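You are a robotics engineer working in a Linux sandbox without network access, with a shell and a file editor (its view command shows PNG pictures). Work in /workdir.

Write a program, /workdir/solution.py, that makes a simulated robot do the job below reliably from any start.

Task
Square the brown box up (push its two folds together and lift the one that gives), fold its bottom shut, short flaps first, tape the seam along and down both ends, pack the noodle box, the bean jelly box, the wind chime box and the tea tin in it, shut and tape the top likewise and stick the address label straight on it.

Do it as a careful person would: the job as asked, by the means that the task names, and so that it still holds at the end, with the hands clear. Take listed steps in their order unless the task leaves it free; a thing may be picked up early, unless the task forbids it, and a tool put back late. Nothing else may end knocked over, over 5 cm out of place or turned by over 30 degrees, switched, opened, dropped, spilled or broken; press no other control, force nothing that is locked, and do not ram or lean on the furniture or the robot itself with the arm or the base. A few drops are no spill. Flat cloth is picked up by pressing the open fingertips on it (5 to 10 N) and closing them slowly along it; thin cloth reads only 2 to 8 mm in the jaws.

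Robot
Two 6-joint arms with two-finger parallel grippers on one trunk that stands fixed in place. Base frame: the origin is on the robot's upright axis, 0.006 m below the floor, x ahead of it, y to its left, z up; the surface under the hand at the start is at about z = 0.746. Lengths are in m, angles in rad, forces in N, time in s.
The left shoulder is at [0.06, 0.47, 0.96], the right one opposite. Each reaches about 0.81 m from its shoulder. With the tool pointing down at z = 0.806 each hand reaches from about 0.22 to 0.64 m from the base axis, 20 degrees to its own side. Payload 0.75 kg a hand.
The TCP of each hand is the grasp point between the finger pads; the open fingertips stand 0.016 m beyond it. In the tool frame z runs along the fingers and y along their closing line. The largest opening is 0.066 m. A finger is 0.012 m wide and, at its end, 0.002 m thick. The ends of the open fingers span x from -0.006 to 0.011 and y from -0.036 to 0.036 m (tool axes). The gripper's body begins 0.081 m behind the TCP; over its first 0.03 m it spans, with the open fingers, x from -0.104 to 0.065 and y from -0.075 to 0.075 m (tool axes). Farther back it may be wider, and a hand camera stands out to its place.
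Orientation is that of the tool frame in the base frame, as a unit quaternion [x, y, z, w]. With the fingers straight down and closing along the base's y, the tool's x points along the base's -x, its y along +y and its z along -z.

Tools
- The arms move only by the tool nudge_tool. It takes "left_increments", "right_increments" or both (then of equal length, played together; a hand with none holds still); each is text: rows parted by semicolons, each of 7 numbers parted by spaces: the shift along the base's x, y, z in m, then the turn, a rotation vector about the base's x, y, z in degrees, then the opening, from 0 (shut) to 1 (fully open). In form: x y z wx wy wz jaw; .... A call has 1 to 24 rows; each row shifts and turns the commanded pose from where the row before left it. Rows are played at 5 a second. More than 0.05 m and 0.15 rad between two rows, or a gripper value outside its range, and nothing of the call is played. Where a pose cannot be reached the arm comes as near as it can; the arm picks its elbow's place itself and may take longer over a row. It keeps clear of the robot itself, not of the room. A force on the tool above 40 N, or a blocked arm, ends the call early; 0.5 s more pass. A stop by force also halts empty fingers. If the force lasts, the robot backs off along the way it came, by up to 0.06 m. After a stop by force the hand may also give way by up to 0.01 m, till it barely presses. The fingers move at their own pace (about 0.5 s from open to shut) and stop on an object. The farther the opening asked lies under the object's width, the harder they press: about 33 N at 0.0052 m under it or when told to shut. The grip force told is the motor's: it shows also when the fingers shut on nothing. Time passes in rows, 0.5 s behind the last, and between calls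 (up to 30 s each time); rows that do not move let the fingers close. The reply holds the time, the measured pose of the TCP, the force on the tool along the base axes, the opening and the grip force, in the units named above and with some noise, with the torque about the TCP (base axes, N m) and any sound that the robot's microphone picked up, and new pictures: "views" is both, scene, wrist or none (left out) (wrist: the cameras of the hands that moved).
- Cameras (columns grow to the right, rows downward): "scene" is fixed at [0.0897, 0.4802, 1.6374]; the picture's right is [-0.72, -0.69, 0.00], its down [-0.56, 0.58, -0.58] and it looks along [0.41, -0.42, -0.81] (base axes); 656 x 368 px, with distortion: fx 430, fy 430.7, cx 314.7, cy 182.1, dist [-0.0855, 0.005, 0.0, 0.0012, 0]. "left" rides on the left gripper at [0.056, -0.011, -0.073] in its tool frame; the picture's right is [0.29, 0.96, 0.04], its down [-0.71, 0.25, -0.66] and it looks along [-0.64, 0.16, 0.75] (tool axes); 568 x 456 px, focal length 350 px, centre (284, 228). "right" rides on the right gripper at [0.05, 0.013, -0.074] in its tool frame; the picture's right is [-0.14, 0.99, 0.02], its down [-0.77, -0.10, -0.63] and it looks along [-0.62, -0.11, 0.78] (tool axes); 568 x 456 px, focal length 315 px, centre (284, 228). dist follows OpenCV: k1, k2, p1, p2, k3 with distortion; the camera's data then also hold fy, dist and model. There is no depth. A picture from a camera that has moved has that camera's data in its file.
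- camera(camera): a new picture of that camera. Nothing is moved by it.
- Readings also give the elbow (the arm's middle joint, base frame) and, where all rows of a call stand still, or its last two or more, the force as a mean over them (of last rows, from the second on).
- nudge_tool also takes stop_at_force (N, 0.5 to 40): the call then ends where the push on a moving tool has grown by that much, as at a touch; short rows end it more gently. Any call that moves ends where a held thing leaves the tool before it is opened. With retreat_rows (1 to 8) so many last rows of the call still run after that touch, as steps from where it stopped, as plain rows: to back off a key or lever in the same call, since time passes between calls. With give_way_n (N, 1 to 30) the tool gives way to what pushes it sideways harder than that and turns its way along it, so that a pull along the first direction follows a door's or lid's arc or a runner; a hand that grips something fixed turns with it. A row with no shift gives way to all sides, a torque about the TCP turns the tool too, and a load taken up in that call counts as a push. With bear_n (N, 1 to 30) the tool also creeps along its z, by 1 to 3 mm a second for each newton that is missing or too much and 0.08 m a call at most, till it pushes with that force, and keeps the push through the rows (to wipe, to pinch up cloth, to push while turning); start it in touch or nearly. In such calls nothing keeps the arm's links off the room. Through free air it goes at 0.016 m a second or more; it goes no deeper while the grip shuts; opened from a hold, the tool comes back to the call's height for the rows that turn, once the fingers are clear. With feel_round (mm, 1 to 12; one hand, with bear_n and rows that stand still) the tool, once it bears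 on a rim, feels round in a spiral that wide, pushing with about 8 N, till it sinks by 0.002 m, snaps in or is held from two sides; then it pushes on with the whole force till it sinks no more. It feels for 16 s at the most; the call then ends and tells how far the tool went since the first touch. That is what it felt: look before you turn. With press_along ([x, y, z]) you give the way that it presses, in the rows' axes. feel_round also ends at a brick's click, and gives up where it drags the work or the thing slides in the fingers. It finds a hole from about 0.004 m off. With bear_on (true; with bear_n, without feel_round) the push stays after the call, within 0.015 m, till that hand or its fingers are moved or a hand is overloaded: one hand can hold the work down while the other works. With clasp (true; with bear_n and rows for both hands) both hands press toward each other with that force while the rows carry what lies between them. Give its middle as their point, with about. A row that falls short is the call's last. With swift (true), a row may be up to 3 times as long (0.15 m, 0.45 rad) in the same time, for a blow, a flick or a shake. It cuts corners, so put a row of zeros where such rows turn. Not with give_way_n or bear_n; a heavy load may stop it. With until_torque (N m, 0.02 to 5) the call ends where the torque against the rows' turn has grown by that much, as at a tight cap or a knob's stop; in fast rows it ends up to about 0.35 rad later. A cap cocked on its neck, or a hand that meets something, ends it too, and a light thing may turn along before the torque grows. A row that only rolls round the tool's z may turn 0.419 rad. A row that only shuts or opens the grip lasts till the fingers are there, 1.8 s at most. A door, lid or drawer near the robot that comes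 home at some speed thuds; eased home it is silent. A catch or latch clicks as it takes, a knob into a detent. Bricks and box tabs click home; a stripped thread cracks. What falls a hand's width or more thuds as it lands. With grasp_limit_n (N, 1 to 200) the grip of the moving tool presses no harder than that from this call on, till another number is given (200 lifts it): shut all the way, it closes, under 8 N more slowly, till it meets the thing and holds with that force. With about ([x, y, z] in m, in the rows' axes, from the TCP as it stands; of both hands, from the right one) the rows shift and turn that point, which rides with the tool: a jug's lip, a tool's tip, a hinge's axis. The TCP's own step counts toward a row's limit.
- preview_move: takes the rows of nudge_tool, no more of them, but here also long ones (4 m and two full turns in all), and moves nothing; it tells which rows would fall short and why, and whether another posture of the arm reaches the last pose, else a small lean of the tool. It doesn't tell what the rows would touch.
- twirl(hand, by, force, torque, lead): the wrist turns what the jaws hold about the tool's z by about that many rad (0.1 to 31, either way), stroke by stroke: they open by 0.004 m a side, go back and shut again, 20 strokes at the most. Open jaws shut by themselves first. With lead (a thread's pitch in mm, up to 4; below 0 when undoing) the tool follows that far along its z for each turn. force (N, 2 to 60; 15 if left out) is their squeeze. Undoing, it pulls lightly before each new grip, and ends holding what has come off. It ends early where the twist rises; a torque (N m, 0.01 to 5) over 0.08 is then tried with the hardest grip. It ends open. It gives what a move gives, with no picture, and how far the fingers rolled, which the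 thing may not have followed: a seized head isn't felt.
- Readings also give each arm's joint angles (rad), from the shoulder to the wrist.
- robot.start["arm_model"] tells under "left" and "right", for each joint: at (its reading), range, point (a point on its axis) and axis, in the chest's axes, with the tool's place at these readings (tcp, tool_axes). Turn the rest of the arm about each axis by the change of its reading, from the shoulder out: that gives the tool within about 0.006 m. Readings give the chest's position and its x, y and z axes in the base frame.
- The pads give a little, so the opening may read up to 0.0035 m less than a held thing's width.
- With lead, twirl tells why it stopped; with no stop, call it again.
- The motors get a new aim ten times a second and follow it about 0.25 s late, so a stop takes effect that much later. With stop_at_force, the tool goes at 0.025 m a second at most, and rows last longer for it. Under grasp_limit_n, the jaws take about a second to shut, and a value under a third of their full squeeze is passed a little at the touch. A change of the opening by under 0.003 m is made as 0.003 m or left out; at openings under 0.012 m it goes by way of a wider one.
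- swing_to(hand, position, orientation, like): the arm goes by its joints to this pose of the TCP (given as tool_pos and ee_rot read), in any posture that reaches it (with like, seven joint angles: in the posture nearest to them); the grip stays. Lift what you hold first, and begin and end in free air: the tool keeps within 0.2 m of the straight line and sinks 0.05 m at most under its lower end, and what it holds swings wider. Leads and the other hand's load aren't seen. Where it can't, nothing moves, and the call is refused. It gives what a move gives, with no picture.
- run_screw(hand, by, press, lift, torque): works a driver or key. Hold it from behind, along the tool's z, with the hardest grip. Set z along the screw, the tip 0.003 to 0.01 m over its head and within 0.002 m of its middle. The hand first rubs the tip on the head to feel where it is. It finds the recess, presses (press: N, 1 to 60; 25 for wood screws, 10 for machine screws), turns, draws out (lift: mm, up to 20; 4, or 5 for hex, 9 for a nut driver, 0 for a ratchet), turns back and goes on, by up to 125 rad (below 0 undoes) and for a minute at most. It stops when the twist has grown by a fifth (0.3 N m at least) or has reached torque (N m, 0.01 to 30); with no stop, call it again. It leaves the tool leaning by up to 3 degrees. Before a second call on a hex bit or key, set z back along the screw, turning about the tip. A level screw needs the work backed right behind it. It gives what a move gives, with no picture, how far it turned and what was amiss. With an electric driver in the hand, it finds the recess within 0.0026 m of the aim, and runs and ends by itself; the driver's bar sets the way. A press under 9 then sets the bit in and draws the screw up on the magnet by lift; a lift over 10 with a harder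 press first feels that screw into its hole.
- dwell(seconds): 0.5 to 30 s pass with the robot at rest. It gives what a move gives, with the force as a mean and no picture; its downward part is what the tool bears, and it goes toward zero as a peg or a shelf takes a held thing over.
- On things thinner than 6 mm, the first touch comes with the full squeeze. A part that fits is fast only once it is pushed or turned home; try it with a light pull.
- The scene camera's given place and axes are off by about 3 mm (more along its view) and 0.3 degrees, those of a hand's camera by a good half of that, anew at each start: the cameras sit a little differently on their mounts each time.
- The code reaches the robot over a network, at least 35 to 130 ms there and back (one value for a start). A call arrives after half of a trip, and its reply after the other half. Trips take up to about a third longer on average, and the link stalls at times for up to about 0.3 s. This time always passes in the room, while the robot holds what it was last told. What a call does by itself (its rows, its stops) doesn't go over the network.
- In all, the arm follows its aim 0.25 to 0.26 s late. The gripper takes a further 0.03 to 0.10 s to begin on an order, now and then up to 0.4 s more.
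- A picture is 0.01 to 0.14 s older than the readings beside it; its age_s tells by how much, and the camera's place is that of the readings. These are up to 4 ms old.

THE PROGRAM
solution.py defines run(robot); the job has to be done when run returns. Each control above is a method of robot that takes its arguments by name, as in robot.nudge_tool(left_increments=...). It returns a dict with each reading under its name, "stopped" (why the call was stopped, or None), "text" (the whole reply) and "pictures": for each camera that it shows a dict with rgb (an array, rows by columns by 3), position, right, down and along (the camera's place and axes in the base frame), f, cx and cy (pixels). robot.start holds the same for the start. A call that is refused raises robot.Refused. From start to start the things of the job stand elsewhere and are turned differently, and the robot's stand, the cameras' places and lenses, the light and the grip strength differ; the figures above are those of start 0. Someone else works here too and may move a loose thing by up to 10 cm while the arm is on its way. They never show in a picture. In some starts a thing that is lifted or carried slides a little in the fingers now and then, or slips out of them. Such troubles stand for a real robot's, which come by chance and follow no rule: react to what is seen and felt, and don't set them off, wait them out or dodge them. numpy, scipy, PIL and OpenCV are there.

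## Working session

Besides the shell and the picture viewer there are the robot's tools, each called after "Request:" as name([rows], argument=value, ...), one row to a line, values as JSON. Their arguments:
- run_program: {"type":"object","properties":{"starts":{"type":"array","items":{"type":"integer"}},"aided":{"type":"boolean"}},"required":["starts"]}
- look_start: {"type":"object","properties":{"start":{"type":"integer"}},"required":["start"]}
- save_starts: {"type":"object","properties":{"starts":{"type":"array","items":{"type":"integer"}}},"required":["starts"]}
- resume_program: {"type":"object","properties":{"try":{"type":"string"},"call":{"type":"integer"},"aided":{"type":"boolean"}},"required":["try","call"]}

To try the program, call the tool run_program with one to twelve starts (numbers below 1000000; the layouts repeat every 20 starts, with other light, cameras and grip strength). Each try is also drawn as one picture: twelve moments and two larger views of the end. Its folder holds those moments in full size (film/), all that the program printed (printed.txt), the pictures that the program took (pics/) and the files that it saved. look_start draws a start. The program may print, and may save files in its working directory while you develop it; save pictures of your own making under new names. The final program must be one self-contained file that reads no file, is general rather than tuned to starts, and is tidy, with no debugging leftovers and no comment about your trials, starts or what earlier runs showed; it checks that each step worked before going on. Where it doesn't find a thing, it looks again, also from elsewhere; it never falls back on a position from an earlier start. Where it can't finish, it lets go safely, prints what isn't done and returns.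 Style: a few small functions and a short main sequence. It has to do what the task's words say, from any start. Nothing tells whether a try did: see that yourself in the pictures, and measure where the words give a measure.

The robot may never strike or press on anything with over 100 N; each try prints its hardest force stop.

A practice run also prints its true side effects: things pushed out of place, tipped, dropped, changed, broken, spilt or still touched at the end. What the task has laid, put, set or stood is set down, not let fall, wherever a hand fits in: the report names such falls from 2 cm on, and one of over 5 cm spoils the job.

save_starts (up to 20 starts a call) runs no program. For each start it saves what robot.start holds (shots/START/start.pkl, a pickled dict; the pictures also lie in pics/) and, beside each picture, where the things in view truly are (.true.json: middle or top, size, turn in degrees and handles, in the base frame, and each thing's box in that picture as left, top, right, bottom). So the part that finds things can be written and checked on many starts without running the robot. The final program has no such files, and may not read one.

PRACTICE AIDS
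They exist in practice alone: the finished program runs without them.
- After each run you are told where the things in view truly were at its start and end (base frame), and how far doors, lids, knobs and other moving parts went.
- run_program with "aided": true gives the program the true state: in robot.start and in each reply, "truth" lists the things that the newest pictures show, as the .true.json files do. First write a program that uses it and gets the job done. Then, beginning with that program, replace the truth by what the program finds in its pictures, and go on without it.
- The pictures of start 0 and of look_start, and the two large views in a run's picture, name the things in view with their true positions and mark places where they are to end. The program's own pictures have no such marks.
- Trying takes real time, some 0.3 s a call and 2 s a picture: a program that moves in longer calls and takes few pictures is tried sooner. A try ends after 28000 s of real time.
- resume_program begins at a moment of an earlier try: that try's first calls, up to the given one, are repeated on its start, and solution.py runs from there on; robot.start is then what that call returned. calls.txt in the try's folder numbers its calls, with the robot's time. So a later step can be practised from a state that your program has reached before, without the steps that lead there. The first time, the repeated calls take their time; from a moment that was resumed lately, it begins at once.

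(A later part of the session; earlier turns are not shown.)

```bash
cd /workdir && cat src/f_hands.py src/h_tape.py
```

```text
# ---------------------------------------------------------------- taking and putting things

ABOVE = CEILING + 0.03


def raised(T, height):
    return shift(0, 0, height) @ T


def hold_on(thing, spin):
    """The level frame at the place where the fingertips take a thing."""
    return thing.T @ shift(thing.kind.hold(thing.size)) @ turn(Z, spin)


def grasp(hold, pitch, roll=0, along=0):
    return tip_at(hold @ turn(X, roll), (along, 0, 0), (sin(pitch), 0, -cos(pitch)), Y)


def over(arm, T, height):
    """The pose so high over T; near the end of its reach the hand leans back there."""
    tip = pose((T @ TIP)[:3, 3])
    lean = np.interp(norm(apply(raised(T, height), -HAND * Z) - arm.shoulder), (0.51, 0.58), (0, 16))
    return raised(tip @ turn(unit(np.cross(tip[:3, 3] - arm.shoulder, Z)), lean) @ inv(tip) @ T, height)


def feel_table(bench, arm):
    """Lower the fingertips in small steps till they are held up, and tell how high they are then."""
    def lowest(T):
        return arm.hand_points(T, arm.opening)[:, 2].min()

    for height in bench.table[2, 3] + np.arange(0.002, -0.014, -0.002):
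        bench.go(arm, raised(arm.aim, height - lowest(arm.aim)), speed=0.03)
        if lowest(arm.at) > height + 0.005:
            break
    return lowest(arm.at)


def take(bench, arm, kind, plan):
    """Check from close by that a thing is still there, and shut the fingers on it."""
    if not bench.other(arm).busy:
        bench.park(bench.other(arm))
    bench.reach(arm, plan)
    thing, (spin, pitch, roll, along) = bench.things[kind], (plan.choice.get(name, 0) for name in ("spin", "pitch", "roll", "along"))
    bench.go(arm, raised(grasp(hold_on(thing, spin), pitch, roll, along), 0.045))
    bench.settle(arm)
    seen, share = bench.refine(thing, [bench.snap(arm)], 0.001, (30, 16, 8, 4, 3))
    if share < 0.4 or max(apart(seen.T, thing.T) / (0.012, 0.12)) > 1:
        raise Missed(f"the {kind.name} has moved")
    T = grasp(hold_on(seen, spin), pitch, roll, along)
    bench.go(arm, raised(T, 0.032), speed=0.05)
    bench.settle(arm)
    bench.go(arm, T, speed=0.04)
    bench.grip([arm], 0, kind.force)
    squarely = spin if kind is TIN else round(spin / 90) * 90
    arm.carry(seen.moved(inv(grasp(hold_on(seen, squarely), pitch, 0, along))))
    if abs(arm.width - np.ptp(arm.cargo[-1].corners[:, 1])) > 0.006:
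        raise Missed(f"the fingers did not shut well on the {kind.name}")
    bench.things[kind] = seen


def release(bench, arm, T, opening):
    """Let go of what the hand holds, which has come to rest with the tool at T."""
    bench.grip([arm], opening)
    bench.things[arm.held.kind] = arm.held.moved(T).lying()
    arm.carry()


def let_go(bench, arm):
    """Open the hand and draw it back and up."""
    arm.carry()
    bench.grip([arm], min(arm.width + 0.012, OPEN))
    arm.busy, back = False, raised(arm.aim @ shift(0, 0, -0.04), 0.01)
    with suppress(Trouble):
        bench.go(arm, back, speed=0.06)
        bench.go(arm, over(arm, back, bench.headroom(back)))


def again(bench, attempt, *arguments):
    """Make an attempt at handling a thing, and make it anew where the thing was missed."""
    for last in (False, False, False, True):
        try:
            return attempt(bench, *arguments)
        except Missed:
            if last:
                raise
            let_go(bench, min(bench.arms, key=lambda arm: (arm.busy, not arm.cargo, arm.at[2, 3])))


def way_to_move(bench, thing, moves):
    """The arm and the best plan for moving a thing. Each move is a function from its hold to where that may go."""
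    def way_of(opening, spin, pitch, roll, along, move):
        here, there = grasp(hold_on(thing, spin), pitch, roll, along), grasp(move(hold_on(thing, spin)), pitch, 0, along)
        return [over(arm, here, ABOVE), here, over(arm, there, bench.headroom(there)), raised(there, 0.04), there]

    def plan_for(along):
        return arm.choose(way_of, bench.room() + beside, bench.carton() + bench.loose() + [bench.top()], [2] * (kind is not GUN),
                          opening=kind.openings(thing.size), spin=kind.spins, pitch=kind.pitches, roll=(0, 12, -12),
                          along=[along], move=moves)

    kind, arm = thing.kind, bench.nearest_arm(thing.T)
    beside = [block for block in bench.loose(kind) if not bench.box.holds(block)]
    plan = plan_for(0)
    if plan.cost > 1.3 and kind in (NOODLES, JELLY):
        plan = min(plan, plan_for(-0.033), key=lambda plan: plan.cost)
    return arm, plan


def put(bench, arm, way, opening):
    """Bring what the hand holds down by a way of three poses, and leave it there."""
    if arm.held.kind is not GUN:
        bench.reach(arm, Plan(0, arm.effort(way)[1], way, opening, None))
        bench.go(arm, way[1], speed=0.07)
        bench.settle(arm)
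    bench.go(arm, raised(way[2], -0.003), speed=0.03)
    release(bench, arm, way[2], min(opening, arm.width + 0.012))
    bench.go(arm, way[1], way[0], speed=0.07)


def transfer(bench, kind, arm, plan):
    """Lift a thing over to another place; the heavy gun is slid there."""
    take(bench, arm, kind, plan)
    if kind is not GUN:
        bench.go(arm, raised(arm.aim, 0.035), plan.way[0], speed=0.05)
    put(bench, arm, plan.way[2:], plan.opening)


def obstacles(bench, kind):
    """What a thing that is set down on the table has to keep away from."""
    rims = [span(bench.table, (-1, -1, -1), corner) for corner in ((-0.015, 1, 1), (1, -0.61, 1))]
    return bench.loose(kind) + bench.carton() + bench.room() + rims


def opened_box(bench):
    """The box as it will stand to be packed."""
    return Carton(level(*bench.work_spot, bench.table[2, 3] + TOP, ASLANT), 90, (-36, -50) * 2, (90,) * 4)


def on_spot(bench, thing):
    """How far a thing reaches into the room that the box needs on its work spot."""
    return SWING - clearance(vec(*bench.work_spot, thing.T[2, 3])[None], thing.blocks(), SWING)


def lifting(bench, gun, spin=180):
    """The way down to the gun's handle and up again. Held flat, the gun would sag in the fingers, so its nose trails on the table."""
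    shoulder, nose, way = bench.right.shoulder, pose((gun.T @ ROLLER.T)[:3, 3]), []
    outward = unit((hold_on(gun, 0)[:3, 3] - shoulder) * (1, 1, 0))
    for tilt in (0, 12, 24, 36, 48):
        move = nose @ turn(np.cross(Z, outward), tilt) @ inv(nose)
        lowest = min(block.corners[:, 2].min() for block in gun.moved(move).blocks())
        T = raised(move @ grasp(hold_on(gun, spin), 0), gun.T[2, 3] - lowest)
        way.append(shift(-outward * max(norm(apply(T, -HAND * Z) - shoulder) - 0.45, 0) * ramp(tilt, 0, 30)) @ T)
    return [raised(way[0], ABOVE)] + way + [raised(way[-1], 0.05)]


def gun_lane(bench):
    """The room that the gun sweeps as it is lifted."""
    gun = bench.things[GUN]
    way = lifting(bench, gun)[1:]
    blocks = [block for T in densely(way) for block in gun.moved(T @ inv(way[0])).blocks()]
    return [block for block in blocks if block.corners[:, 2].min() < bench.table[2, 3] + CEILING]


def too_far(bench, gun):
    """How far the gun lies beyond where the right hand can lift it."""
    return max(norm(hold_on(gun, 0)[:2, 3] - bench.right.shoulder[:2]) - 0.51, 0)


def slide_gun(bench, steps):
    gun = bench.things[GUN]
    transfer(bench, GUN, *way_to_move(bench, gun, [shift(step).dot for step in steps]))
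    bench.gun_slid = bench.gun_slid + (bench.things[GUN].T - gun.T)[:3, 3]


def clear_gun(bench, points=np.zeros((1, 3))):
    """Slide the gun into reach, and just out of the way of a hand that is to pass through the points."""
    def drawback(step):
        room = min(clearance(avoided - step, gun.blocks()) + 0.01, clearance(own + step, others), 0.022)
        return norm(step) + 3 * too_far(bench, gun.moved(shift(step))) - 20 * room

    gun, others = bench.find(GUN), obstacles(bench, GUN)
    own = skins(gun.blocks())
    avoided = np.vstack([points[points[:, 2] < own[:, 2].max() + 0.01], bench.clutter])
    steps = [vec(cos(bearing), sin(bearing), 0) * length for bearing in range(0, 360, 15) for length in np.arange(0.02, 0.15, 0.015)]
    slide_gun(bench, sorted(steps, key=drawback)[:3])


def return_gun(bench):
    if norm(bench.gun_slid) > 0.01:
        bench.find(GUN)
        slide_gun(bench, [-bench.gun_slid])


def set_aside(bench, kind, points=np.zeros((1, 3))):
    """Move a thing to where it is easy to get at, and out of the way of a hand that is to pass through the points."""
    def drawback(T):
        own, fingers = thing._replace(T=T).blocks()[0], Block(T @ shift(0, 0, 0.03), vec(thing.size[0], 0.1, 0.06))
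        room = min(clearance(own.skin, others, 0.014), clearance(bench.clutter, [own._replace(size=own.size + Z)], 0.01) + 0.004)
        return (0.1 * abs(norm(T[:2, 3] - shoulder) - 0.4) + 2 * on_spot(bench, thing._replace(T=T)) - 20 * room
                - clearance(apply(T, [0.14 * Z]), opened, 0.1) - clearance(fingers.skin, others, 0.05)
                - 3 * clearance(lane, [own], 0.014) - 3 * clearance(points, [own], 0.025))

    def improved(T):
        for step in (0.016, 0.016, 0.008, 0.008, 0.004):
            T = min((T @ level(step * x, step * y, 0, 600 * step * yaw) for x, y, yaw in (0 * Z, X, -X, Y, -Y, Z, -Z)), key=drawback)
        return T

    thing, opened, others = bench.find(kind), opened_box(bench).blocks(), obstacles(bench, kind)
    arm = bench.nearest_arm(thing.T)
    shoulder, lane = arm.shoulder[:2], skins(gun_lane(bench))
    places = [min((level(*shoulder, bench.table[2, 3], arm.sign * bearing) @ level(out, 0, 0, yaw)
                   for bearing in range(-20, 50, 4)), key=drawback)
              for out in np.arange(0.25, 0.53, 0.03) for yaw in (0, -30, 30, -60, 60, 90)]
    places = sorted(map(improved, sorted(places, key=drawback)[:20] + [thing.T]), key=drawback)
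    moves = [lambda hold, T=T: T @ shift(kind.hold(thing.size)) for T in places if drawback(T) < drawback(places[0]) + 0.03]
    transfer(bench, kind, *way_to_move(bench, thing, moves))


def make_room(bench, points, kinds=(GUN, *GOODS)):
    """Move the things that lie where something is to pass through the points."""
    points = points[points[:, 2] < bench.table[2, 3] + CEILING]
    for kind in kinds:
        thing = bench.things[kind]
        if len(points) and not bench.box.holds(thing) and clearance(points, thing.blocks()) < 0.006:
            again(bench, clear_gun, points) if kind is GUN else again(bench, set_aside, kind, points)


Each = namedtuple("Each", "left right")  # a stage that differs between the hands


def prepare(bench, hands, stages, **ranges):
    """Bring the hands to the first of some stages; hands[arm](arm, *stage, **choice) is the pose of each at a stage.

    For each hand the choice from the ranges is made that suits all stages best, and things that are in the way even
    so are first set aside. The result is a function that takes the hands on through stages, in step.
    """
    def way_of(arm, through, **choice):
        return [hands[arm](arm, *getattr(stage, arm.name, stage), **choice) for stage in through]

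    def best(arm, blocks):
        return arm.choose(partial(way_of, arm, stages), bench.room() + blocks, [bench.top()], **ranges)

    def advance(further, speed=0.07):
        bench.move({arm: way_of(arm, further, **choices[arm]) for arm in hands}, speed)

    for arm in hands:
        if best(arm, bench.loose()).cost > 0.6:
            plan = best(arm, bench.things[LABEL].blocks())
            make_room(bench, np.vstack([arm.hand_points(T, plan.opening) for T in densely(plan.way)]))
    choices = {}
    for arm in hands:
        plan = best(arm, bench.loose())
        bench.reach(arm, plan)
        choices[arm] = plan.choice
    return advance


# ---------------------------------------------------------------- taping

DOWN_ENDS = 0.049  # how far the roller goes down each end
ON_ENDS = 4.5  # how hard it presses there; more would push the box away
CANT = 0.035  # of the roller on the ends, which keeps the gun's side plate off the card


def way_to_lift(bench, gun):
    return bench.right.choose(lambda opening, spin: lifting(bench, gun, spin), bench.loose(GUN), opening=[0.04], spin=GUN.spins)


def held_out(q, bend):
    """A posture in which the hand points level and the gun cannot sag, with the wrist rolled as in q."""
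    return vec(0.3, -0.1, 1.6, -1.4, bend, q[5])


def check_gun(bench, from_left=False):
    """See how the gun sits in the fingers, since it may have slid or sagged in them."""
    def held(values):
        return gun.moved(TIP @ slight(values) @ inv(grasp(hold_on(gun, 180), 0) @ TIP))

    def blocks_of(values):
        return [block.moved(arm.at @ held(values).T) for block in (ROLL, HANDLE, ROLLER)]

    arm, gun, views = bench.right, bench.things[GUN], [bench.snap(bench.right)]
    hidden = [views[0].cover([span(arm.at @ TIP, (-0.007, -0.02, -0.024), (0.015, 0.02, 0.021)).corners]) > 0]
    if from_left:
        views.append(bench.snap(bench.left))
        hidden.append(views[1].hidden(bench.carton(), cargo=False))
    result = best_fit(fit(views, blocks_of, vec(0.003, 0, 0, 0, sag, 0), vec(0.008, 0.001, 0.002, 0.01, 0.1, 0.03), GUN.colour, hidden,
                          (40, 20, 10, 5, 3)) for sag in (0, -0.2, -0.45))
    if result.share < 0.3:
        raise Missed("the tape gun does not sit well in the fingers")
    arm.carry(held(result.values * (1, 0, 1, 0, 1, 0)))


def take_gun(bench):
    if too_far(bench, bench.find(GUN)) > 0.02:
        clear_gun(bench)
    make_room(bench, skins(gun_lane(bench)), GOODS)
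    arm, plan = bench.right, way_to_lift(bench, bench.things[GUN])
    take(bench, arm, GUN, plan)
    bench.gun_place = bench.gun_place or bench.things[GUN]
    bench.go(arm, *plan.way[2:], speed=0.06)
    for bend in (1.6, -0.6):
        bench.travel(arm, held_out(arm.goal, bend), [])
    check_gun(bench)


def put_gun(bench):
    arm, plan = bench.right, way_to_lift(bench, bench.gun_place)
    q = arm.follow(plan.way, plan.q)[-1]
    bench.reach(arm, plan._replace(q=held_out(q, -0.6), cost=0))
    for posture in (held_out(q, 1.6), q):
        bench.travel(arm, posture, [])
    bench.go(arm, *(raised(T, 0.008) for T in plan.way[:0:-1]), plan.way[1], speed=0.06)
    release(bench, arm, plan.way[1], plan.opening)
    bench.gun_place = None
    bench.go(arm, plan.way[0])


def hold_beside_seam(bench):
    """Move the left hand from astride the seam to the edge of the box, where the gun can pass it."""
    def way_of(opening, bearing, lean):
        T = tip_at(box.T @ level(-0.01, 0.066, TOP + 0.002, bearing), (0, 0, 0), (-sin(lean), 0, -cos(lean)), -Y)
        return [raised(T, 0.025), T]

    arm, box = bench.left, bench.box
    lane = span(box.T, (-0.4, -0.2, 0), (0.2, 0.045, 0.4))
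    plan = arm.choose(way_of, [lane], opening=[0], bearing=(135, 125, 145, 115), lean=(42, 50, 58))
    bench.go(arm, raised(arm.at, 0.025), speed=0.06)
    arm.opening = plan.opening
    bench.travel(arm, plan.q, bench.carton())
    hold_down(bench, plan.way[1])


def twist_under(torque, squeeze):
    """How far the gun's handle turns between the fingers, which it pries apart."""
    twists = np.arange(20)
    return np.interp(torque, squeeze * (0.025 + 0.022 * sin(twists)) / cos(twists) ** 2, twists)


def run_tape(bench):
    """Roll the tape up the far end, along the seam and down the near end, roll back over that end, and part it."""
    def on_box(x, z, side, lean, force, gap=0.0, twist=0.0):
        """The tool pose, the push and the roller's place in the tool frame. The side is 0 on the far end and 90 on top."""
        outward = vec(cos(side), 0, sin(side))
        middle = vec(x, 0, TOP + z) + (ROLLER.size[0] / 2 + gap) * outward
        roller = box.T @ pointing(middle, -Y - CANT * cos(side) * X, X) @ turn(Z, lean)
        T = roller @ inv(arm.held.T @ ROLLER.T) @ TIP @ turn(Z, twist) @ inv(TIP)
        return T, -force * box.T[:3, :3] @ outward, (inv(T) @ roller)[:3, 3]

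    def roll(stages):
        """Go through the stages, and lead on where the tape's drag keeps the roller from the last one."""
        (T, push, point), (before, _, start) = on_box(*stages[-1]), on_box(*stages[-2])
        ahead, lead = unit(apply(T, point) - apply(before, start)), 0.0
        for _ in range(3):
            bench.go(arm, *(shift(lead * ahead) @ arm.pressing(*on_box(*stage)) for stage in stages), speed=0.03)
            lag = (apply(T, point) - apply(arm.at, point)) @ ahead
            if lag < (0.012 if push.any() and ahead[2] < -0.9 else 0.005):
                return
            lead, stages = min(lead + lag, 0.02), stages[-1:]
        if lag > 0.02:
            raise Trouble("the tape gun is stuck")

    def up(lean):
        twist = max(twist_under(0.172 * ON_ENDS, arm.squeeze), 5)
        return [[(END, 0.05, 0, lean, 0, 0.03), (END, -DOWN_ENDS, 0, lean, 0, 0.02), (END, -DOWN_ENDS, 0, lean, 0, 0.008)],
                [(END, z, 0, lean, ON_ENDS, 0, twist) for z in [-DOWN_ENDS] * 3 + [-0.027, -0.005]],
                [(END, 0, 0, lean, 0), (END, 0.022, 0, lean, 0)]]

    def onto(inset):
        return [(END - inset + 0.007, 0, 90, 2, 0, 0.008), (END - inset, 0, 90, 2, 0, 0.005), (END - inset, 0, 90, 2, 9)]

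    def lands(inset):
        """Whether the roller comes down on the top, and not beyond its edge."""
        roll(onto(inset)[:2])
        bench.go(arm, arm.pressing(*on_box(*onto(inset)[2])), speed=0.03)
        height = (inv(box.T) @ arm.at @ arm.held.T @ ROLLER.T)[2, 3] - TOP
        print("landed", height)
        if height < 0.003:
            roll(up(2)[-1])
        return height >= 0.003

    def along(lean):
        twist = -twist_under(0.28 + 0.178 * cos(lean - 11) * ON_ENDS, arm.squeeze)
        return [[(0.03, 0, 90, 3, 11), (-0.03, 0, 90, 12, 11), (-0.075, 0, 90, 24, 10), (0.006 - END, 0, 90, 36, 8)],
                [(0.002 - END, 0, 90, 45, 1), (-END, 0, 135, lean, 0, 0.008), (-END, -0.021, 180, lean, 0, 0.012)],
                [(-END, -0.021, 180, lean, ON_ENDS)] * 2 + [(-END, z, 180, lean, ON_ENDS, 0, twist) for z in (-0.03, -DOWN_ENDS)],
                [(-END, z, 180, lean, ON_ENDS, 0, twist) for z in (-DOWN_ENDS, -0.015)],
                [(-END, -0.015, 180, lean, 0, 0.02), (-END, 0.08, 180, 30, 0, 0.05)]]

    def way_of(opening, far, near):
        return [arm.pressing(*on_box(*stage)) for stage in sum(up(far) + [onto(0.01)] + along(near), [])]

    arm, box = bench.right, bench.box
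    plan = arm.choose(way_of, bench.room(), opening=[0], far=(-3, -10, -20), near=(78, 72, 67, 62, 58, 54))
    bench.reach(arm, plan)
    check_gun(bench, from_left=True)
    for stages in up(plan.choice["far"]):
        roll(stages)
    check_gun(bench, from_left=True)
    if not any(map(lands, (0.012, 0.02, 0.03))):
        raise Trouble("the tape gun does not get onto the box")
    roll([(0.085, 0, 90, 1, 10), (0.075, 0, 90, 0, 11)])
    hold_beside_seam(bench)
    for stages in along(plan.choice["near"]):
        roll(stages)


def is_taped(bench):
    """Whether tape is seen all along the seam and well down both ends."""
    def share(views, points):
        grid = apply(box.T, [points + y * Y for y in (-0.045, -0.008, 0.008, 0.045)])
        colours = np.log([sample(np.where(view.hidden()[..., None], np.nan, cv2.blur(view.rgb, (3, 3))), view.project(grid)) + 9
                          for view in views])
        contrast = np.linalg.norm(colours[:, [1, 2]].mean(1) - colours[:, [0, 3]].mean(1), axis=2)
        print(np.fmax.reduce(contrast).round(2))
        return np.mean(np.fmax.reduce(contrast) > 0.09)

    box, shares, views = bench.find_box(), [], []
    for arm, side in zip(bench.arms, (-20, 85)):
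        end = vec(arm.sign * END, 0, TOP)
        views.append(bench.look(arm, apply(box.T, end * 0.6), side, 40, 0.32))
        shares.append(share(views[-1:], np.linspace(end - 0.014 * Z, end - 0.04 * Z, 8)))
    return min(*shares, share(views, np.linspace((-0.105, 0, TOP), (0.105, 0, TOP), 22))) > 0.93


def tape_seam(bench):
    again(bench, take_gun)
    run_tape(bench)
    bench.go(bench.left, raised(bench.left.at, 0.04))
    bench.left.busy = False
    put_gun(bench)
    if not is_taped(bench):
        raise Trouble("the tape does not lie all along the seam")
```

```bash
cd /workdir && cat src/g_box.py
```

```text
# ---------------------------------------------------------------- squaring, turning and folding the box

ASTRIDE = 0.046  # the opening of a hand that holds both long flaps down
KEPT = 0.55  # the share of a bend that a crease keeps


def left_fold(bench):
    """The frame on the table under the left fold of the lying box, with x toward the right fold."""
    x, y, _ = apply(bench.box.wall(3), (0, -HALF[0], 0))
    return level(x, y, bench.table[2, 3], yaw_of(bench.box.T))


def to_right_fold(corner):
    return 2 * vec(HALF[0] + HALF[1] * cos(corner), 0, HALF[1] * sin(corner))


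def tube(ground, corner):
    """The box as it lies with its left fold on that frame."""
    x, y, _ = apply(ground, to_right_fold(corner) / 2)
    return lying_carton(x, y, ground[2, 3], yaw_of(ground), corner)


def find_tube(bench, ground, corner):
    bench.box = tube(ground, corner)
    return bench.find_box(corner=15).corner


def squaring_place(bench):
    """Make room for bending the box square, and tell where its left fold is to lie for that."""
    places = [level(bench.work_spot[0], y, bench.table[2, 3], ACROSS) for y in np.linspace(0.1, 0, 11)]
    place = max(places, key=lambda T: clearance(span(T, (-0.16, -0.06, 0), (0.36, 0.06, 0.03)).skin, bench.loose(TIN), 0.01))
    make_room(bench, skins(tube(place, 28).blocks()))
    return place


def is_awkward(bench):
    """Whether the flat box lies with a fold too far off, or too near to the label feeder."""
    ground = left_fold(bench)
    folds = ground[:3, 3], apply(ground, to_right_fold(2))
    return (max(norm((fold - arm.shoulder)[:2]) for fold, arm in zip(folds, bench.arms)) > 0.595
            or clearance(span(ground, (-0.11, -0.05, 0.04), (0, 0.05, 0.08)).skin, bench.things[LABEL].blocks()) < -0.012)


def draw_to(bench, place):
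    """Draw the flat box along the table by its near flaps."""
    def on_card(arm, box, force, up, opening, bearing):
        x, y, _ = apply(box.T, (arm.sign * 0.165, 0, 0.105))
        T = grasp(level(x, y, place[2, 3] + 2 * CARD, yaw_of(box.T) - ACROSS + arm.sign * bearing), 5)
        return arm.pressing(T, -force * Z) if force else over(arm, T, up)

    way = under_way(bench, tube(place, 2), 0)
    make_room(bench, np.vstack([skins(box.blocks()) for box in way[1::2]]))
    stages = [(way[0], 0, ABOVE), (way[0], 0, 0.02), *((box, 9, 0) for box in way), (way[-1], 0, 0.02), (way[-1], 0, ABOVE)]
    prepare(bench, dict.fromkeys(bench.arms, on_card), stages, opening=[0.03], bearing=(50, 25, 0))(stages, 0.05)
    find_tube(bench, place, 2)


def push_folds(bench, aim_up):
    """Push the right fold toward the left one, behind which the left hand stands, and lift it.

    The box gives only to a push right on the creases, so the hands first feel for the table. aim_up shifts the right hand's push.
    """
    def on_fold(arm, rise, force, out=0, up=0, *, opening, along, first_lean, back):
        leans, ups = ((first_lean, first_lean, 14, 30, 15), (aim_up, 0.006, *[0.012] * 3)) if arm is bench.right else \
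            ((18, 18, 25, 35, 45), (-0.002, -0.002, 0, 0.008, 0.011))
        lean, higher = (np.interp(rise, (0, 4, 17, 35, 80), values) for values in (leans, ups))
        across = to_right_fold(flat + rise)
        point = across * (arm is bench.right) + (arm.sign * (out - 0.001), along, felt[arm] + higher + up)
        tool = tip_at(slid(rise) @ shift(point) @ turn(X, 0 if opening else back), (0, 0, 0),
                      (-arm.sign * sin(lean), 0, -cos(lean)), -arm.sign * Y)
        return arm.pressing(tool @ shift(0.005, 0, 0), -force * arm.sign * slid(rise)[:3, :3] @ unit(across))

    def slid(rise):
        """The box is slid to its place as it opens."""
        return blend(ground, place, ramp(rise, 24, 80 - flat))

    def beside(up):
        return Each((0, 0, 0, up), (0, 0, 0.019, up - 0.008))

    def length():
        return apart(bench.left.at @ TIP, bench.right.at @ TIP)[0]

    place, felt = squaring_place(bench), dict.fromkeys(bench.arms, 0)
    ground, flat = left_fold(bench) @ shift(-0.009, 0, 0), max(bench.box.corner, 2)
    approach = [beside(ABOVE), beside(0.036)]
    squeeze = [Each((0, 0), (0, 0, 0.019)), Each((0, 0), (0, 1)), (0, 6), (4, 9), *[(4, 22)] * 5, (17, 11)]
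    lift = [(rise, max(11 - rise / 8, 3)) for rise in np.linspace(24, 80 - flat, 9)]
    leave = [(80 - flat, 0, out, up) for out, up in ((0.02, 0.005), (0.04, 0.04), (0.04, ABOVE))]
    advance = prepare(bench, dict.fromkeys(bench.arms, on_fold), approach + squeeze + lift + leave, opening=[0.04, 0],
                      along=(0, -0.015, 0.015), first_lean=(8, 0), back=(0, 15, 30, 45))
    advance(approach)
    felt.update({arm: feel_table(bench, arm) - ground[2, 3] for arm in bench.arms})
    advance(squeeze[:3], 0.03)
    first_length = length()
    advance(squeeze[3:], 0.03)
    print("gives", first_length - length())
    if not 0.0065 < first_length - length() < 0.025:
        advance([(17, 0, 0.02, 0.02), (17, 0, 0.02, ABOVE)], 0.04)
        return find_tube(bench, ground, flat)
    advance(lift, 0.05)
    bench.wait(8)
    advance(leave, 0.04)
    return find_tube(bench, slid(80), 40)


def overbend(bench):
    """Take the right fold between the fingertips and bring it well past square, since the card springs back."""
    def as_stop(arm, corner, out, force, away, opening, back):
        lean = min(corner, 102)
        slope, up = (np.interp(lean, (50, 85, 102), values) for values in ((58, 46, 27), (0.008, 0.016, 0.042)))
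        wall = ground @ shift(0, 0, CARD) @ turn(Y, -lean)
        point = pose(apply(wall, (up, 0, CARD + 0.001)), ground[:3, :3]) @ turn(X, back)
        tool = tip_at(point, (-away, 0, 0), (cos(slope), 0, -sin(slope)), -Z) @ shift(0, 0, -out)
        return arm.pressing(raised(tool, away), -wall[:3, 2] * 4 * force * ramp(corner, first, 85))

    def on_fold(arm, corner, out, force, away, opening, back):
        slope = np.interp(corner, (40, 90, 170), (52, 45, 85))
        upper_tip = to_right_fold(corner) + (-np.interp(corner, (45, 85), (0.04, inset)), 0, 2 * CARD)
        tool = tip_at(ground, upper_tip, (-cos(slope), 0, -sin(slope)), Z) @ shift(0, -width(corner, away) / 2, -out)
        push = -vec(np.interp(corner, (30, 80, 110, 125), (1, 6, 6, 2)), 0, np.interp(corner, (50, 85, 112, 128), (0, 6, 14, 9)))
        return arm.pressing(tool, ground[:3, :3] @ push * force)

    def width(corner, away):
        """Once the left hand is away, only the upper finger bears on the box."""
        return 0.06 if away > 0.1 else 2 * (inset * sin(max(corner, 90) / 2) + CARD * cos(max(corner, 90) / 2))

    ground, first, inset = left_fold(bench), bench.box.corner, 0.026
    approach = [(first, 0.06, 0, 0.1), (first, 0.02, 0, 0), (first, 0, 0, 0)]
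    bend = [(corner, 0, 1, 0) for corner in np.linspace(first, 102, 7)[1:]] + [(114, 0, 1, 0.1)]
    press = [(corner, 0, 1, 0.15) for corner in (114, 122, 128, 134)]
    unbend = [(corner, 0, 0.2, 0.15) for corner in np.linspace(134, 87, 5)] + [(90, 0.05, 0, 0.15)]
    advance = prepare(bench, {bench.left: as_stop, bench.right: on_fold}, approach + bend + press + unbend, opening=[0], back=(0, 12, 24))
    bench.grip([bench.right], width(first, 0) + 0.012)
    advance(approach, 0.05)
    for stage in bend:
        bench.right.opening = width(*stage[::3])
        with suppress(Missed):  # the fold may leave the fingertips
            advance([stage], 0.06)
    bench.grip([bench.right], width(*press[0][::3]))
    advance(press, 0.06)
    bench.wait(14)
    advance(unbend, 0.06)
    return find_tube(bench, ground, 85)


def square_up(bench):
    if bench.box.corner < 20 and is_awkward(bench):
        draw_to(bench, squaring_place(bench))
    if bench.box.corner < 20 and not any(push_folds(bench, aim_up) > 20 for aim_up in (-0.001, 0.001, -0.002, 0.002, 0, 0.003)):
        raise Trouble("the box does not open")
    if bench.box.corner < 83 and not any(overbend(bench) > 83 for _ in range(3)):
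        raise Trouble("the box does not come square")


def on_work_spot(bench, yaw):
    return bench.box.at(level(*bench.work_spot, 0, yaw)).resting(bench.table[2, 3])


def under_way(bench, last, lift):
    """The box on its way to being like the given one."""
    box = bench.box
    return [Carton(blend(box.T, last.T, t), box.corner, box.upper + t * (last.upper - box.upper),
                   box.lower).resting(bench.table[2, 3] + lift) for t in np.linspace(0, 1, 8)]


def roll_box(bench, last):
    """Lift the box by its ends and roll its near side up. The fingertips hold only while they stand square to the card."""
    def on_end(arm, carton, gap, up, opening, slant):
        point = arm.sign * (END + 0.001 + gap) * X + upward * (0, 0.035, 0.036 - 0.028 * sin(slant))
        back = upward * (0, sin(slant), cos(slant))
        tool = tip_at(carton.T, point, -arm.sign * X - 0.09 * back, np.cross(arm.sign * X, back))
        return raised(tool, up) if gap else arm.pressing(tool, -9 * arm.sign * carton.T[:3, 0])

    first = bench.box
    if first.T[2, :3] @ last.T[2, :3] > 0.9:
        return
    upward = np.round(first.T[2, :3] + last.T[2, :3])
    stages = [(first, 0.03, 0.07), (first, 0.018, 0), *[(first, 0, 0)] * 3, *((box, 0, 0) for box in under_way(bench, last, 0.024)),
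              (last, 0, 0), (last, 0, 0), (last, 0.012, 0), (last, 0.025, 0.09)]
    advance = prepare(bench, dict.fromkeys(bench.arms, on_end), stages, opening=[0.056], slant=(0, 25, 50, 75))
    bench.box = last
    advance(stages)
    bench.find_box(corner=3, flaps=3)


def check_pinch(arms):
    if min(arm.width for arm in arms) < 0.0007:
        raise Missed("a flap is not in the fingers")


def take_by_flaps(bench, flaps, last, lift, **ranges):
    """Pinch a flap with each hand named, and bring the box and these flaps to where they are in the given box."""
    def on_edge(arm, box, out, opening, lean, along, spin):
        point = (CARD / 2, along, FLAP - 0.022 + out)
        return tip_at(box.hinge(flaps[arm]), point, (0, -arm.sign * sin(lean), -cos(lean)), spin * X)

    first = bench.box
    rested = Carton(last.T, last.corner, first.upper + KEPT * (last.upper - first.upper), last.lower)
    carry = [(box, 0) for box in under_way(bench, last, lift) + [last]]
    advance = prepare(bench, dict.fromkeys(flaps, on_edge), [(first, 0.045)] + carry + [(rested, 0.045)], opening=[0.04],
                      spin=(1, -1), **ranges)
    advance([(first, 0)], 0.04)
    bench.grip(flaps, 0)
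    check_pinch(flaps)
    bench.box = rested
    advance(carry, 0.06)
    bench.wait(6)
    check_pinch(flaps)
    advance([(rested, 0)], 0.06)
    bench.grip(flaps, 0.03)
    advance([(rested, 0.045)], 0.05)
    bench.find_box(corner=2, flaps=6)


def slide_box(bench, last):
    """Move the shut box on the table, with the open fingers astride two opposite corners."""
    def on_corner(arm, box, gap, up, opening, lean, back):
        corner = box.T @ level(arm.sign * END, -arm.sign * SIDE, TOP - 0.026 + up, 45 + 90 * arm.sign)
        return tip_at(corner @ shift(0.027 - gap, 0, 0) @ turn(X, -arm.sign * back), (0, 0, 0), (sin(lean), 0, -cos(lean)), Y)

    first = bench.box
    stages = [(first, 0.02, 0.07), (first, 0.014, 0), *((box, 0, 0) for box in under_way(bench, last, 0)), (last, 0.014, 0), (last, 0.02, 0.07)]
    prepare(bench, dict.fromkeys(bench.arms, on_corner), stages, opening=[OPEN], lean=(25, 35), back=(0, 12, 24))(stages)
    bench.box = last
    bench.find_box()


def stand_up(bench):
    roll_box(bench, on_work_spot(bench, ACROSS))


def turn_aslant(bench):
    take_by_flaps(bench, {bench.left: 3}, on_work_spot(bench, ASLANT), 0, lean=(40, 45, 50, 35, 55), along=(-0.03, -0.05, 0))


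def turn_across(bench):
    slide_box(bench, on_work_spot(bench, ACROSS + 5))


def lay_on_side(bench):
    """Roll the box onto its side. From here on its open end counts as the upper one."""
    x, y = bench.work_spot
    roll_box(bench, bench.box.at(level(max(x + 0.04, 0.47), y, 0, ACROSS) @ turn(X, -90)).resting(bench.table[2, 3]))
    bench.box = Carton(bench.box.T @ turn(X, 180), 180 - bench.box.corner, lower=bench.box.upper)


def set_upright(bench):
    """Roll the box onto its shut end by its short flaps, and bend these outward."""
    upright = on_work_spot(bench, ACROSS)
    upright.upper[SHORT] = -66
    take_by_flaps(bench, {bench.left: 2, bench.right: 0}, upright, 0.015, lean=(40, 35, 30, 25), along=[0])


def flap_point(angle, face, depth, off):
    """Where the fingertips are when they push a flap in to that angle, in the frame of the rim under it.

    They lie so deep behind the flap's edge: along the flap, or along their own face where that leans farther in.
    """
    lean = max(angle, face)
    return (FLAP * vec(-sin(angle), 0, cos(angle)) - depth * vec(-sin(lean), 0, cos(lean))
            + (CARD + off) * vec(cos(lean), 0, sin(lean)))


def on_flap(arm, tool, wall, angle, force):
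    """The aim for a hand that is to hold a flap at that angle against its spring."""
    return arm.pressing(tool, -force * wall[:3, :3] @ vec(cos(angle), 0, sin(angle)))


def by_the_edge(wall, arm, angle, off, opening):
    """The pose of a hand that presses a flap in, at first with the fingers' underside on its edge."""
    lean, depth = (np.interp(angle, (0, 30, 60, 85, 108, 135, 160), values)
                   for values in ((110, 102, 90, 72, 48, 26, 18), (-0.022, -0.02, -0.018, -0.012, 0.022, 0.033, 0.038)))
    tool = tip_at(wall, flap_point(angle, (166.5 - lean) * (depth < 0), depth, off + 0.004), (-sin(lean), 0, -cos(lean)), -Y)
    return on_flap(arm, tool, wall, max(angle, 56), 0 if off else 6)


def from_behind(wall, arm, angle, off, deeper=0.0, *, opening):
    """The pose of a hand that stands behind a flap, pushes it in with both fingers and meanwhile slides aside."""
    lean = np.interp(angle, (-40, 0, 53, 130, 160), (20, 38, 35, 25, 18))
    point = flap_point(angle, 20 - lean, np.interp(angle, (90, 150), (0.024, 0.036)) + deeper, off + 0.002)
    tool = tip_at(wall, point + 0.055 * ramp(angle, 30, 66) * Y, (-sin(lean), 0, -cos(lean)), -Y)
    return on_flap(arm, tool, wall, angle, 0 if off else 4)


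def from_beside(wall, arm, angle, off, deeper=0.0, *, opening, lean=33, more_lean=0, spin=1, roll=32, last_roll=0, narrower=0.0,
                along=(0.012, 0.012)):
    """The pose of a hand that leans along a flap, has it between the fingers and draws it in with the hinder one."""
    roll = np.interp(angle, (-40, 0, 55, 90), (last_roll, roll, roll, last_roll))
    lean += more_lean * ramp(angle, 70, 90)
    finger = wall @ shift(flap_point(angle, -roll, 0.023 + deeper, off + 0.002) + np.interp(angle, (40, 80), along) * Y) @ turn(Y, roll)
    tool = tip_at(finger, ((narrower - opening) / 2, 0, 0), (0, -sin(lean), -cos(lean)), spin * np.sign(lean) * X)
    return on_flap(arm, tool, wall, angle, 0 if off else 6)


def sweep(first, last, off=0.0):
    return [(angle, off) for angle in np.linspace(first, last, int(abs(last - first) / 12) + 2)]


def by_turns(last):
    """Stages for folding two upright flaps against each other.

    Pushed at the same time, only the weaker one would fold, and the light box slide away. So at first each hand
    in turn waits near its crease, where its flap does not give.
    """
    folding = [(-8, 0.004, -0.005), (8, 0, -0.005), (26, 0, -0.005), (44, 0, -0.005), (16, 0.004, -0.005)]
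    upright = [(0, 0.004, 0.018), *[(6, 0, 0.018)] * 3, (0, 0.004, 0.018)]
    leaning = [(16, 0.006, 0.036), *[(30, 0, 0.036)] * 3, (16, 0.006, 0.036)]
    return [*map(Each, upright + folding, folding + leaning), (16, 0.003)] + sweep(24, last)


def fold_short_flaps(bench):
    """Bend the short flaps of the empty box so far in that they stay level.

    They are pressed from above, which holds the box on the table. Pushed from the ends, it would shear.
    """
    for last in (148, 153, 158):
        hands = {arm: partial(by_the_edge, bench.box.rim(k)) for arm, k in zip(bench.arms, (2, 0))}
        first = max(bench.box.upper[SHORT].min() - 10, 0)
        advance = prepare(bench, hands, [(first, 0.03)] + sweep(first, last), opening=[OPEN])
        advance([(first, 0.004)] + sweep(first, last), 0.05)
        bench.wait(9)
        advance(sweep(last, 90, 0.001) + [(90, 0.06)])
        bench.box.upper[SHORT] = 90
        if bench.find_box(corner=3, flaps=8).upper[SHORT].min() > 75:
            return
    raise Trouble("the short flaps do not stay down")


def on_long_flaps(bench):
    return {bench.left: partial(from_beside, bench.box.rim(1), more_lean=12),
            bench.right: partial(from_behind, bench.box.rim(3))}


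def fold_long_flaps(bench):
    """Fold both long flaps together, and leave the left hand astride the seam."""
    hands = on_long_flaps(bench)
    advance = prepare(bench, hands, [(0, 0.012)] + by_turns(90), opening=[ASTRIDE])
    advance(by_turns(90))
    hold_seam(bench)


def hold_seam(bench):
    """Let the left hand, which has come to stand astride the seam, take over both long flaps."""
    hold_down(bench, on_long_flaps(bench)[bench.left](bench.left, 90, 1e-6, opening=ASTRIDE))
    bench.box.corner, bench.box.upper[:] = 91, 90
    bench.go(bench.right, raised(bench.right.aim @ shift(0, 0, -0.04), 0.02))
    bench.find_box(corner=2, flaps=3)


def hold_down(bench, T):
    """Bear on the shut flaps with the left hand, which should meet them at T."""
    arm = bench.left
    bench.go(arm, arm.pressing(T, -13 * Z), speed=0.04)
    arm.busy = True
    print("hold", (inv(bench.box.T) @ arm.at @ TIP - inv(bench.box.T) @ T @ TIP)[:3, 3])
    if abs((arm.at @ TIP - T @ TIP)[2, 3]) > 0.009:
        raise Trouble("the flaps do not lie level")


def spread_flaps(bench):
    """Bend the long flaps outward, to make room for the hands."""
    hands = {arm: partial(from_beside, bench.box.rim(k) @ level(CARD, 0, 0, 180), along=(0, 0)) for arm, k in zip(bench.arms, LONG)}
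    first = Each(*((min(-angle, 0), 0.012) for angle in bench.box.upper[LONG]))
    advance = prepare(bench, hands, [first] + by_turns(90), opening=[ASTRIDE], lean=(-25, -15, -35), roll=(0, -10, 10))
    advance(by_turns(90))
    bench.wait(8)
    advance(sweep(90, 35, 0.001))
    bench.box.upper[LONG] = -90 * KEPT
    if bench.find_box(flaps=8).upper.max() > -20:
        raise Trouble("the flaps do not stay open")


def places_in_box(bench, thing):
    """The flat boxes go one on the other at the near side, and the small things beside them.

    A thing comes down on one edge, a little tilted, which gives the hand more room or more reach.
    """
    def move(hold, half_turn):
        return (bench.box.T @ level(x, y, floor + thing.size[1] / 2 * sin(abs(tilt)), yaw) @ turn(X, -tilt)
                @ turn(Z, half_turn) @ shift(thing.kind.hold(thing.size)))

    side, noodles, pile = bench.nearest_arm(thing.T).sign, bench.things[NOODLES], level(0.004, -0.025, 0, 0)
    if bench.box.holds(noodles):
        pile = inv(bench.box.T) @ noodles.T
    beside, on_pile = (pile[1, 3] + noodles.size[1] / 2 + HALF[1]) / 2, (*pile[:2, 3], wrap(yaw_of(pile), 180))
    x, y, yaw, tilt = {NOODLES: (*on_pile, 12), JELLY: (*on_pile, 8), CHIME: (side * 0.033, beside, 90, 3 - 3 * side),
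                       TIN: (side * 0.052, beside, 90, 3 - 3 * side)}[thing.kind]
    floor = -HINGE[0] + noodles.size[2] * (thing.kind is JELLY)
    return [partial(move, half_turn=half_turn) for half_turn in (0, 180)]


def lay_out_goods(bench):
    """While the box is still flat, move the goods that could hardly be got at once it stands open."""
    flat = bench.box
    for kind in GOODS:
        bench.box = opened_box(bench)
        _, plan = way_to_move(bench, bench.things[kind], places_in_box(bench, bench.things[kind]))
        bench.box = flat
        if plan.cost > 1.3 or on_spot(bench, bench.things[kind]) > 0:
            again(bench, set_aside, kind)


def pack(bench, kind):
    for last in (False, True):
        thing = bench.find(kind)
        arm, plan = way_to_move(bench, thing, places_in_box(bench, thing))
        if plan.cost < 1.6 or last:
            break
        set_aside(bench, kind)
    transfer(bench, kind, arm, plan)
    view = bench.look(arm, bench.things[kind].T[:3, 3], 0, 62, 0.33)
    bench.things[kind], share = bench.refine(bench.things[kind], [view], 0.001)
    if not bench.find_box(flaps=3).holds(bench.things[kind]) or share < 0.25:
        found, share = bench.locate(kind, bench.scan())
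        if share > 0.5 and not bench.box.holds(found):
            bench.things[kind] = found
            raise Missed(f"the {kind.name} is not in the box")


def span_short_flaps(bench):
    """Fold the short flaps of the full box, and leave the left hand spanning the gap between them."""
    box, left, right = bench.box, bench.left, bench.right
    hands = {left: partial(from_beside, box.rim(2), lean=-20, spin=-1, last_roll=18, along=(-0.012, -0.045)),
             right: partial(from_beside, box.rim(0), lean=-30, roll=10, last_roll=5, narrower=OPEN - 0.04, along=(0.012, -0.008))}
    first = box.upper[SHORT].mean()
    advance = prepare(bench, hands, [(first, 0.02)] + sweep(first - 8, 99), opening=[OPEN])
    bench.grip([right], 0.04)
    advance(sweep(first - 8, 99))
    bench.wait(5)
    spanning = shift(0.041 * box.T[:3, 0]) @ hands[left](left, 99, 1e-6, opening=OPEN)
    bench.go(left, left.pressing(spanning, -3 * Z), left.pressing(raised(spanning, -0.012), -9 * Z), speed=0.04)
    left.busy, box.upper[SHORT] = True, 90
    bench.go(right, raised(right.aim @ shift(0, 0, -0.05), 0.03), speed=0.06)


def shut_top(bench):
    """Fold the short flaps, then one long flap after the other; one hand always holds the box down."""
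    box, left, right = bench.box, bench.left, bench.right
    if box.upper[LONG].max() < 10:
        span_short_flaps(bench)
    for arm, k in ((right, 3), (left, 1)):
        stages = sweep(box.upper[k] - 8, 90)
        prepare(bench, {arm: on_long_flaps(bench)[arm]}, [(box.upper[k], 0.015)] + stages, opening=[ASTRIDE])(stages)
        box.upper[k] = 90
        if arm is right:
            bench.go(right, right.pressing(right.aim, -9 * Z), speed=0.04)
        if arm is right and left.busy:
            bench.go(left, raised(left.aim, 0.04), raised(left.aim, 0.05) @ shift(0, 0, -0.05), speed=0.06)
    hold_seam(bench)
```

```bash
cd /workdir && cat src/i_label.py src/j_main.py; grep -n "print(" src/*.py
```

```text
# ---------------------------------------------------------------- the label

LABEL_PLACE = level(0, -0.039, TOP, -90)  # on the near flap, along the seam, as the leaflet shows


def on_label(sheet, y, z, pitch, spin):
    """The left hand at the near end of a label, with one finger over it and one under it."""
    return tip_at(sheet, (0, y, z), (0, cos(pitch), -sin(pitch)), spin * Z)


def way_to_label(bench):
    def way_of(opening, pitch, spin):
        sheet = bench.things[LABEL].T @ SHEET.T
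        return [on_label(sheet, y, z, pitch, spin) for y, z in ((-0.08, 0.075), (-0.075, 0.01), (-0.043, -0.002), (-0.06, 0.02), (-0.1, 0.11))]

    return bench.left.choose(way_of, bench.room() + bench.carton() + bench.loose(LABEL), opening=[0.033], pitch=(25, 32, 40), spin=(1, -1))


def take_label(bench):
    bench.find(LABEL)
    arm, plan = bench.left, way_to_label(bench)
    bench.reach(arm, plan)
    bench.go(arm, plan.way[1])
    bench.settle(arm)
    bench.go(arm, plan.way[2], speed=0.04)
    bench.grip([arm], 0)
    bench.go(arm, *plan.way[3:], speed=0.05)
    return plan.choice["spin"]


def label_error(bench, place, slope):
    """How the label lies against its place, with its far end on the box and its near end raised by about that slope."""
    def sheet(values):
        far_end = shift(SHEET.size * Y / 2)
        return [SHEET._replace(T=place @ level(*values[:2], 0.01 * sin(slope), values[2]) @ far_end @ turn(X, -values[3]) @ inv(far_end))]

    for side in (15, -15):
        view = bench.look(bench.right, place[:3, 3], side, 60, 0.3)
        result = fit([view], sheet, vec(0, 0, 0, slope), vec(0.012, 0.012, 10, 0.1 + slope / 10), LABEL.colour, [view.hidden()],
                     (40, 20, 10, 5, 3))
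        if result.share > 0.35:
            return level(*result.values[:2], 0, result.values[2])
    raise Missed("the label is not seen over the box")


def offer_label(bench, place):
    """Bring the label's far end down on its place. The result gives the hand's pose at a point along the label."""
    def hand(y, z):
        return on_label(aim, y, z, 30, spin)

    arm, spin, aim = bench.left, take_label(bench), place
    stages = (-0.05, 0.13), (-0.021, 0.07), (-0.023, 0.055), (-0.03, 0.04), (-0.035, 0.025)
    bench.reach(arm, arm.choose(lambda opening: [hand(*stage) for stage in stages], [], opening=[0]))
    for _ in range(3):
        bench.go(arm, *(hand(*stage) for stage in stages[1:]), speed=0.04)
        error = label_error(bench, place, 18)
        if max(np.abs(vec(*error[:2, 3], yaw_of(error))) / (0.005, 0.012, 2)) < 1:
            return hand
        bench.go(arm, hand(*stages[1]), speed=0.04)
        aim = aim @ inv(error)
    raise Trouble("the label does not come straight")


def stick_label(bench):
    """Hold the label's far end down, draw the fingers off its near end, and press it on all over."""
    def dab(x, y):
        T = tip_at(place, (x, y, 0), (-sin(30), 0, -cos(30)), -Y)
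        return [raised(T, 0.012), T, right.pressing(T, -7 * Z)]

    left, right = bench.arms
    if way_to_label(bench).cost > 1:
        slide_box(bench, bench.box.at(shift(0, -0.09, 0) @ bench.box.T))
    place = bench.box.T @ LABEL_PLACE
    hand = again(bench, offer_label, place)
    above, *down = dab(0, 0.04)
    bench.reach(right, right.choose(lambda opening: [raised(above, 0.05), *down], [], opening=[0]))
    bench.go(right, *down, speed=0.04)
    bench.grip([left], 0.013)
    bench.go(left, hand(-0.047, 0.027), hand(-0.072, 0.03), hand(-0.14, 0.09), speed=0.04)
    for y, x in itertools.product(np.linspace(0.044, -0.044, 5), (-0.02, 0.02)):
        bench.go(right, raised(right.at, 0.01), *dab(x, y), speed=0.05)
    bench.go(right, raised(right.at, 0.05))
    if abs(yaw_of(label_error(bench, bench.find_box().T @ LABEL_PLACE, 0))) > 5:
        raise Trouble("the label is not straight")


# ---------------------------------------------------------------- the job

def seal_bottom(bench):
    fold_long_flaps(bench)
    tape_seam(bench)


def seal_top(bench):
    shut_top(bench)
    tape_seam(bench)


def withdraw(bench):
    """Put back what the hands hold, and take them clear of the work."""
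    for arm in bench.arms[::-1]:
        if arm.held and arm.width > 0.01:
            bench.go(arm, raised(arm.aim, 0.04), speed=0.05)
            if arm.held.kind is GUN:
                put_gun(bench)
            else:
                T = bench.things[arm.held.kind].T @ inv(arm.held.T)
                put(bench, arm, [over(arm, T, ABOVE), raised(T, 0.04), T], OPEN)
        let_go(bench, arm)
    for arm in bench.arms:
        with suppress(Trouble):
            bench.park(arm)


def find_box_anew(bench, likely):
    for box in likely:
        with suppress(Trouble):
            bench.box = box
            return bench.find_box(corner=12, flaps=8)
    raise Trouble("the box is not to be found")


def persist(bench, step):
    """Take a step. Where it does not work, let go, look at the box again and begin the step anew."""
    before = bench.box
    for last in (False, False, True):
        try:
            return step(bench)
        except Trouble:
            withdraw(bench)
            if last:
                raise
            if before:
                find_box_anew(bench, [bench.box, before])
                bench.look_round()


JOB = {
    "finding the things": [Bench.survey],
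    "squaring the box up": [lay_out_goods, square_up],
    "folding and taping the bottom": [stand_up, fold_short_flaps, turn_aslant, seal_bottom],
    "turning the box over": [turn_across, lay_on_side, set_upright, turn_aslant, spread_flaps],
    **{"packing the " + kind.name: [partial(again, attempt=partial(pack, kind=kind))] for kind in GOODS},
    "shutting and taping the top": [seal_top],
    "sticking the label on": [stick_label],
    "putting the tape gun back": [partial(again, attempt=return_gun)],
}


def run(robot):
    bench, to_do = Bench(robot), list(JOB)
    try:
        while to_do:
            for step in JOB[to_do[0]]:
                persist(bench, step)
            to_do.pop(0)
        withdraw(bench)
    except Trouble as trouble:
        print(f"Stopped, because {trouble}. Not done: {', '.join(to_do) or 'nothing'}.")
src/g_box.py:96:    print("gives", first_length - length())
src/g_box.py:355:    print("hold", (inv(bench.box.T) @ arm.at @ TIP - inv(bench.box.T) @ T @ TIP)[:3, 3])
src/h_tape.py:120:        print("landed", height)
src/h_tape.py:158:        print(np.fmax.reduce(contrast).round(2))
src/j_main.py:73:        print(f"Stopped, because {trouble}. Not done: {', '.join(to_do) or 'nothing'}.")
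```

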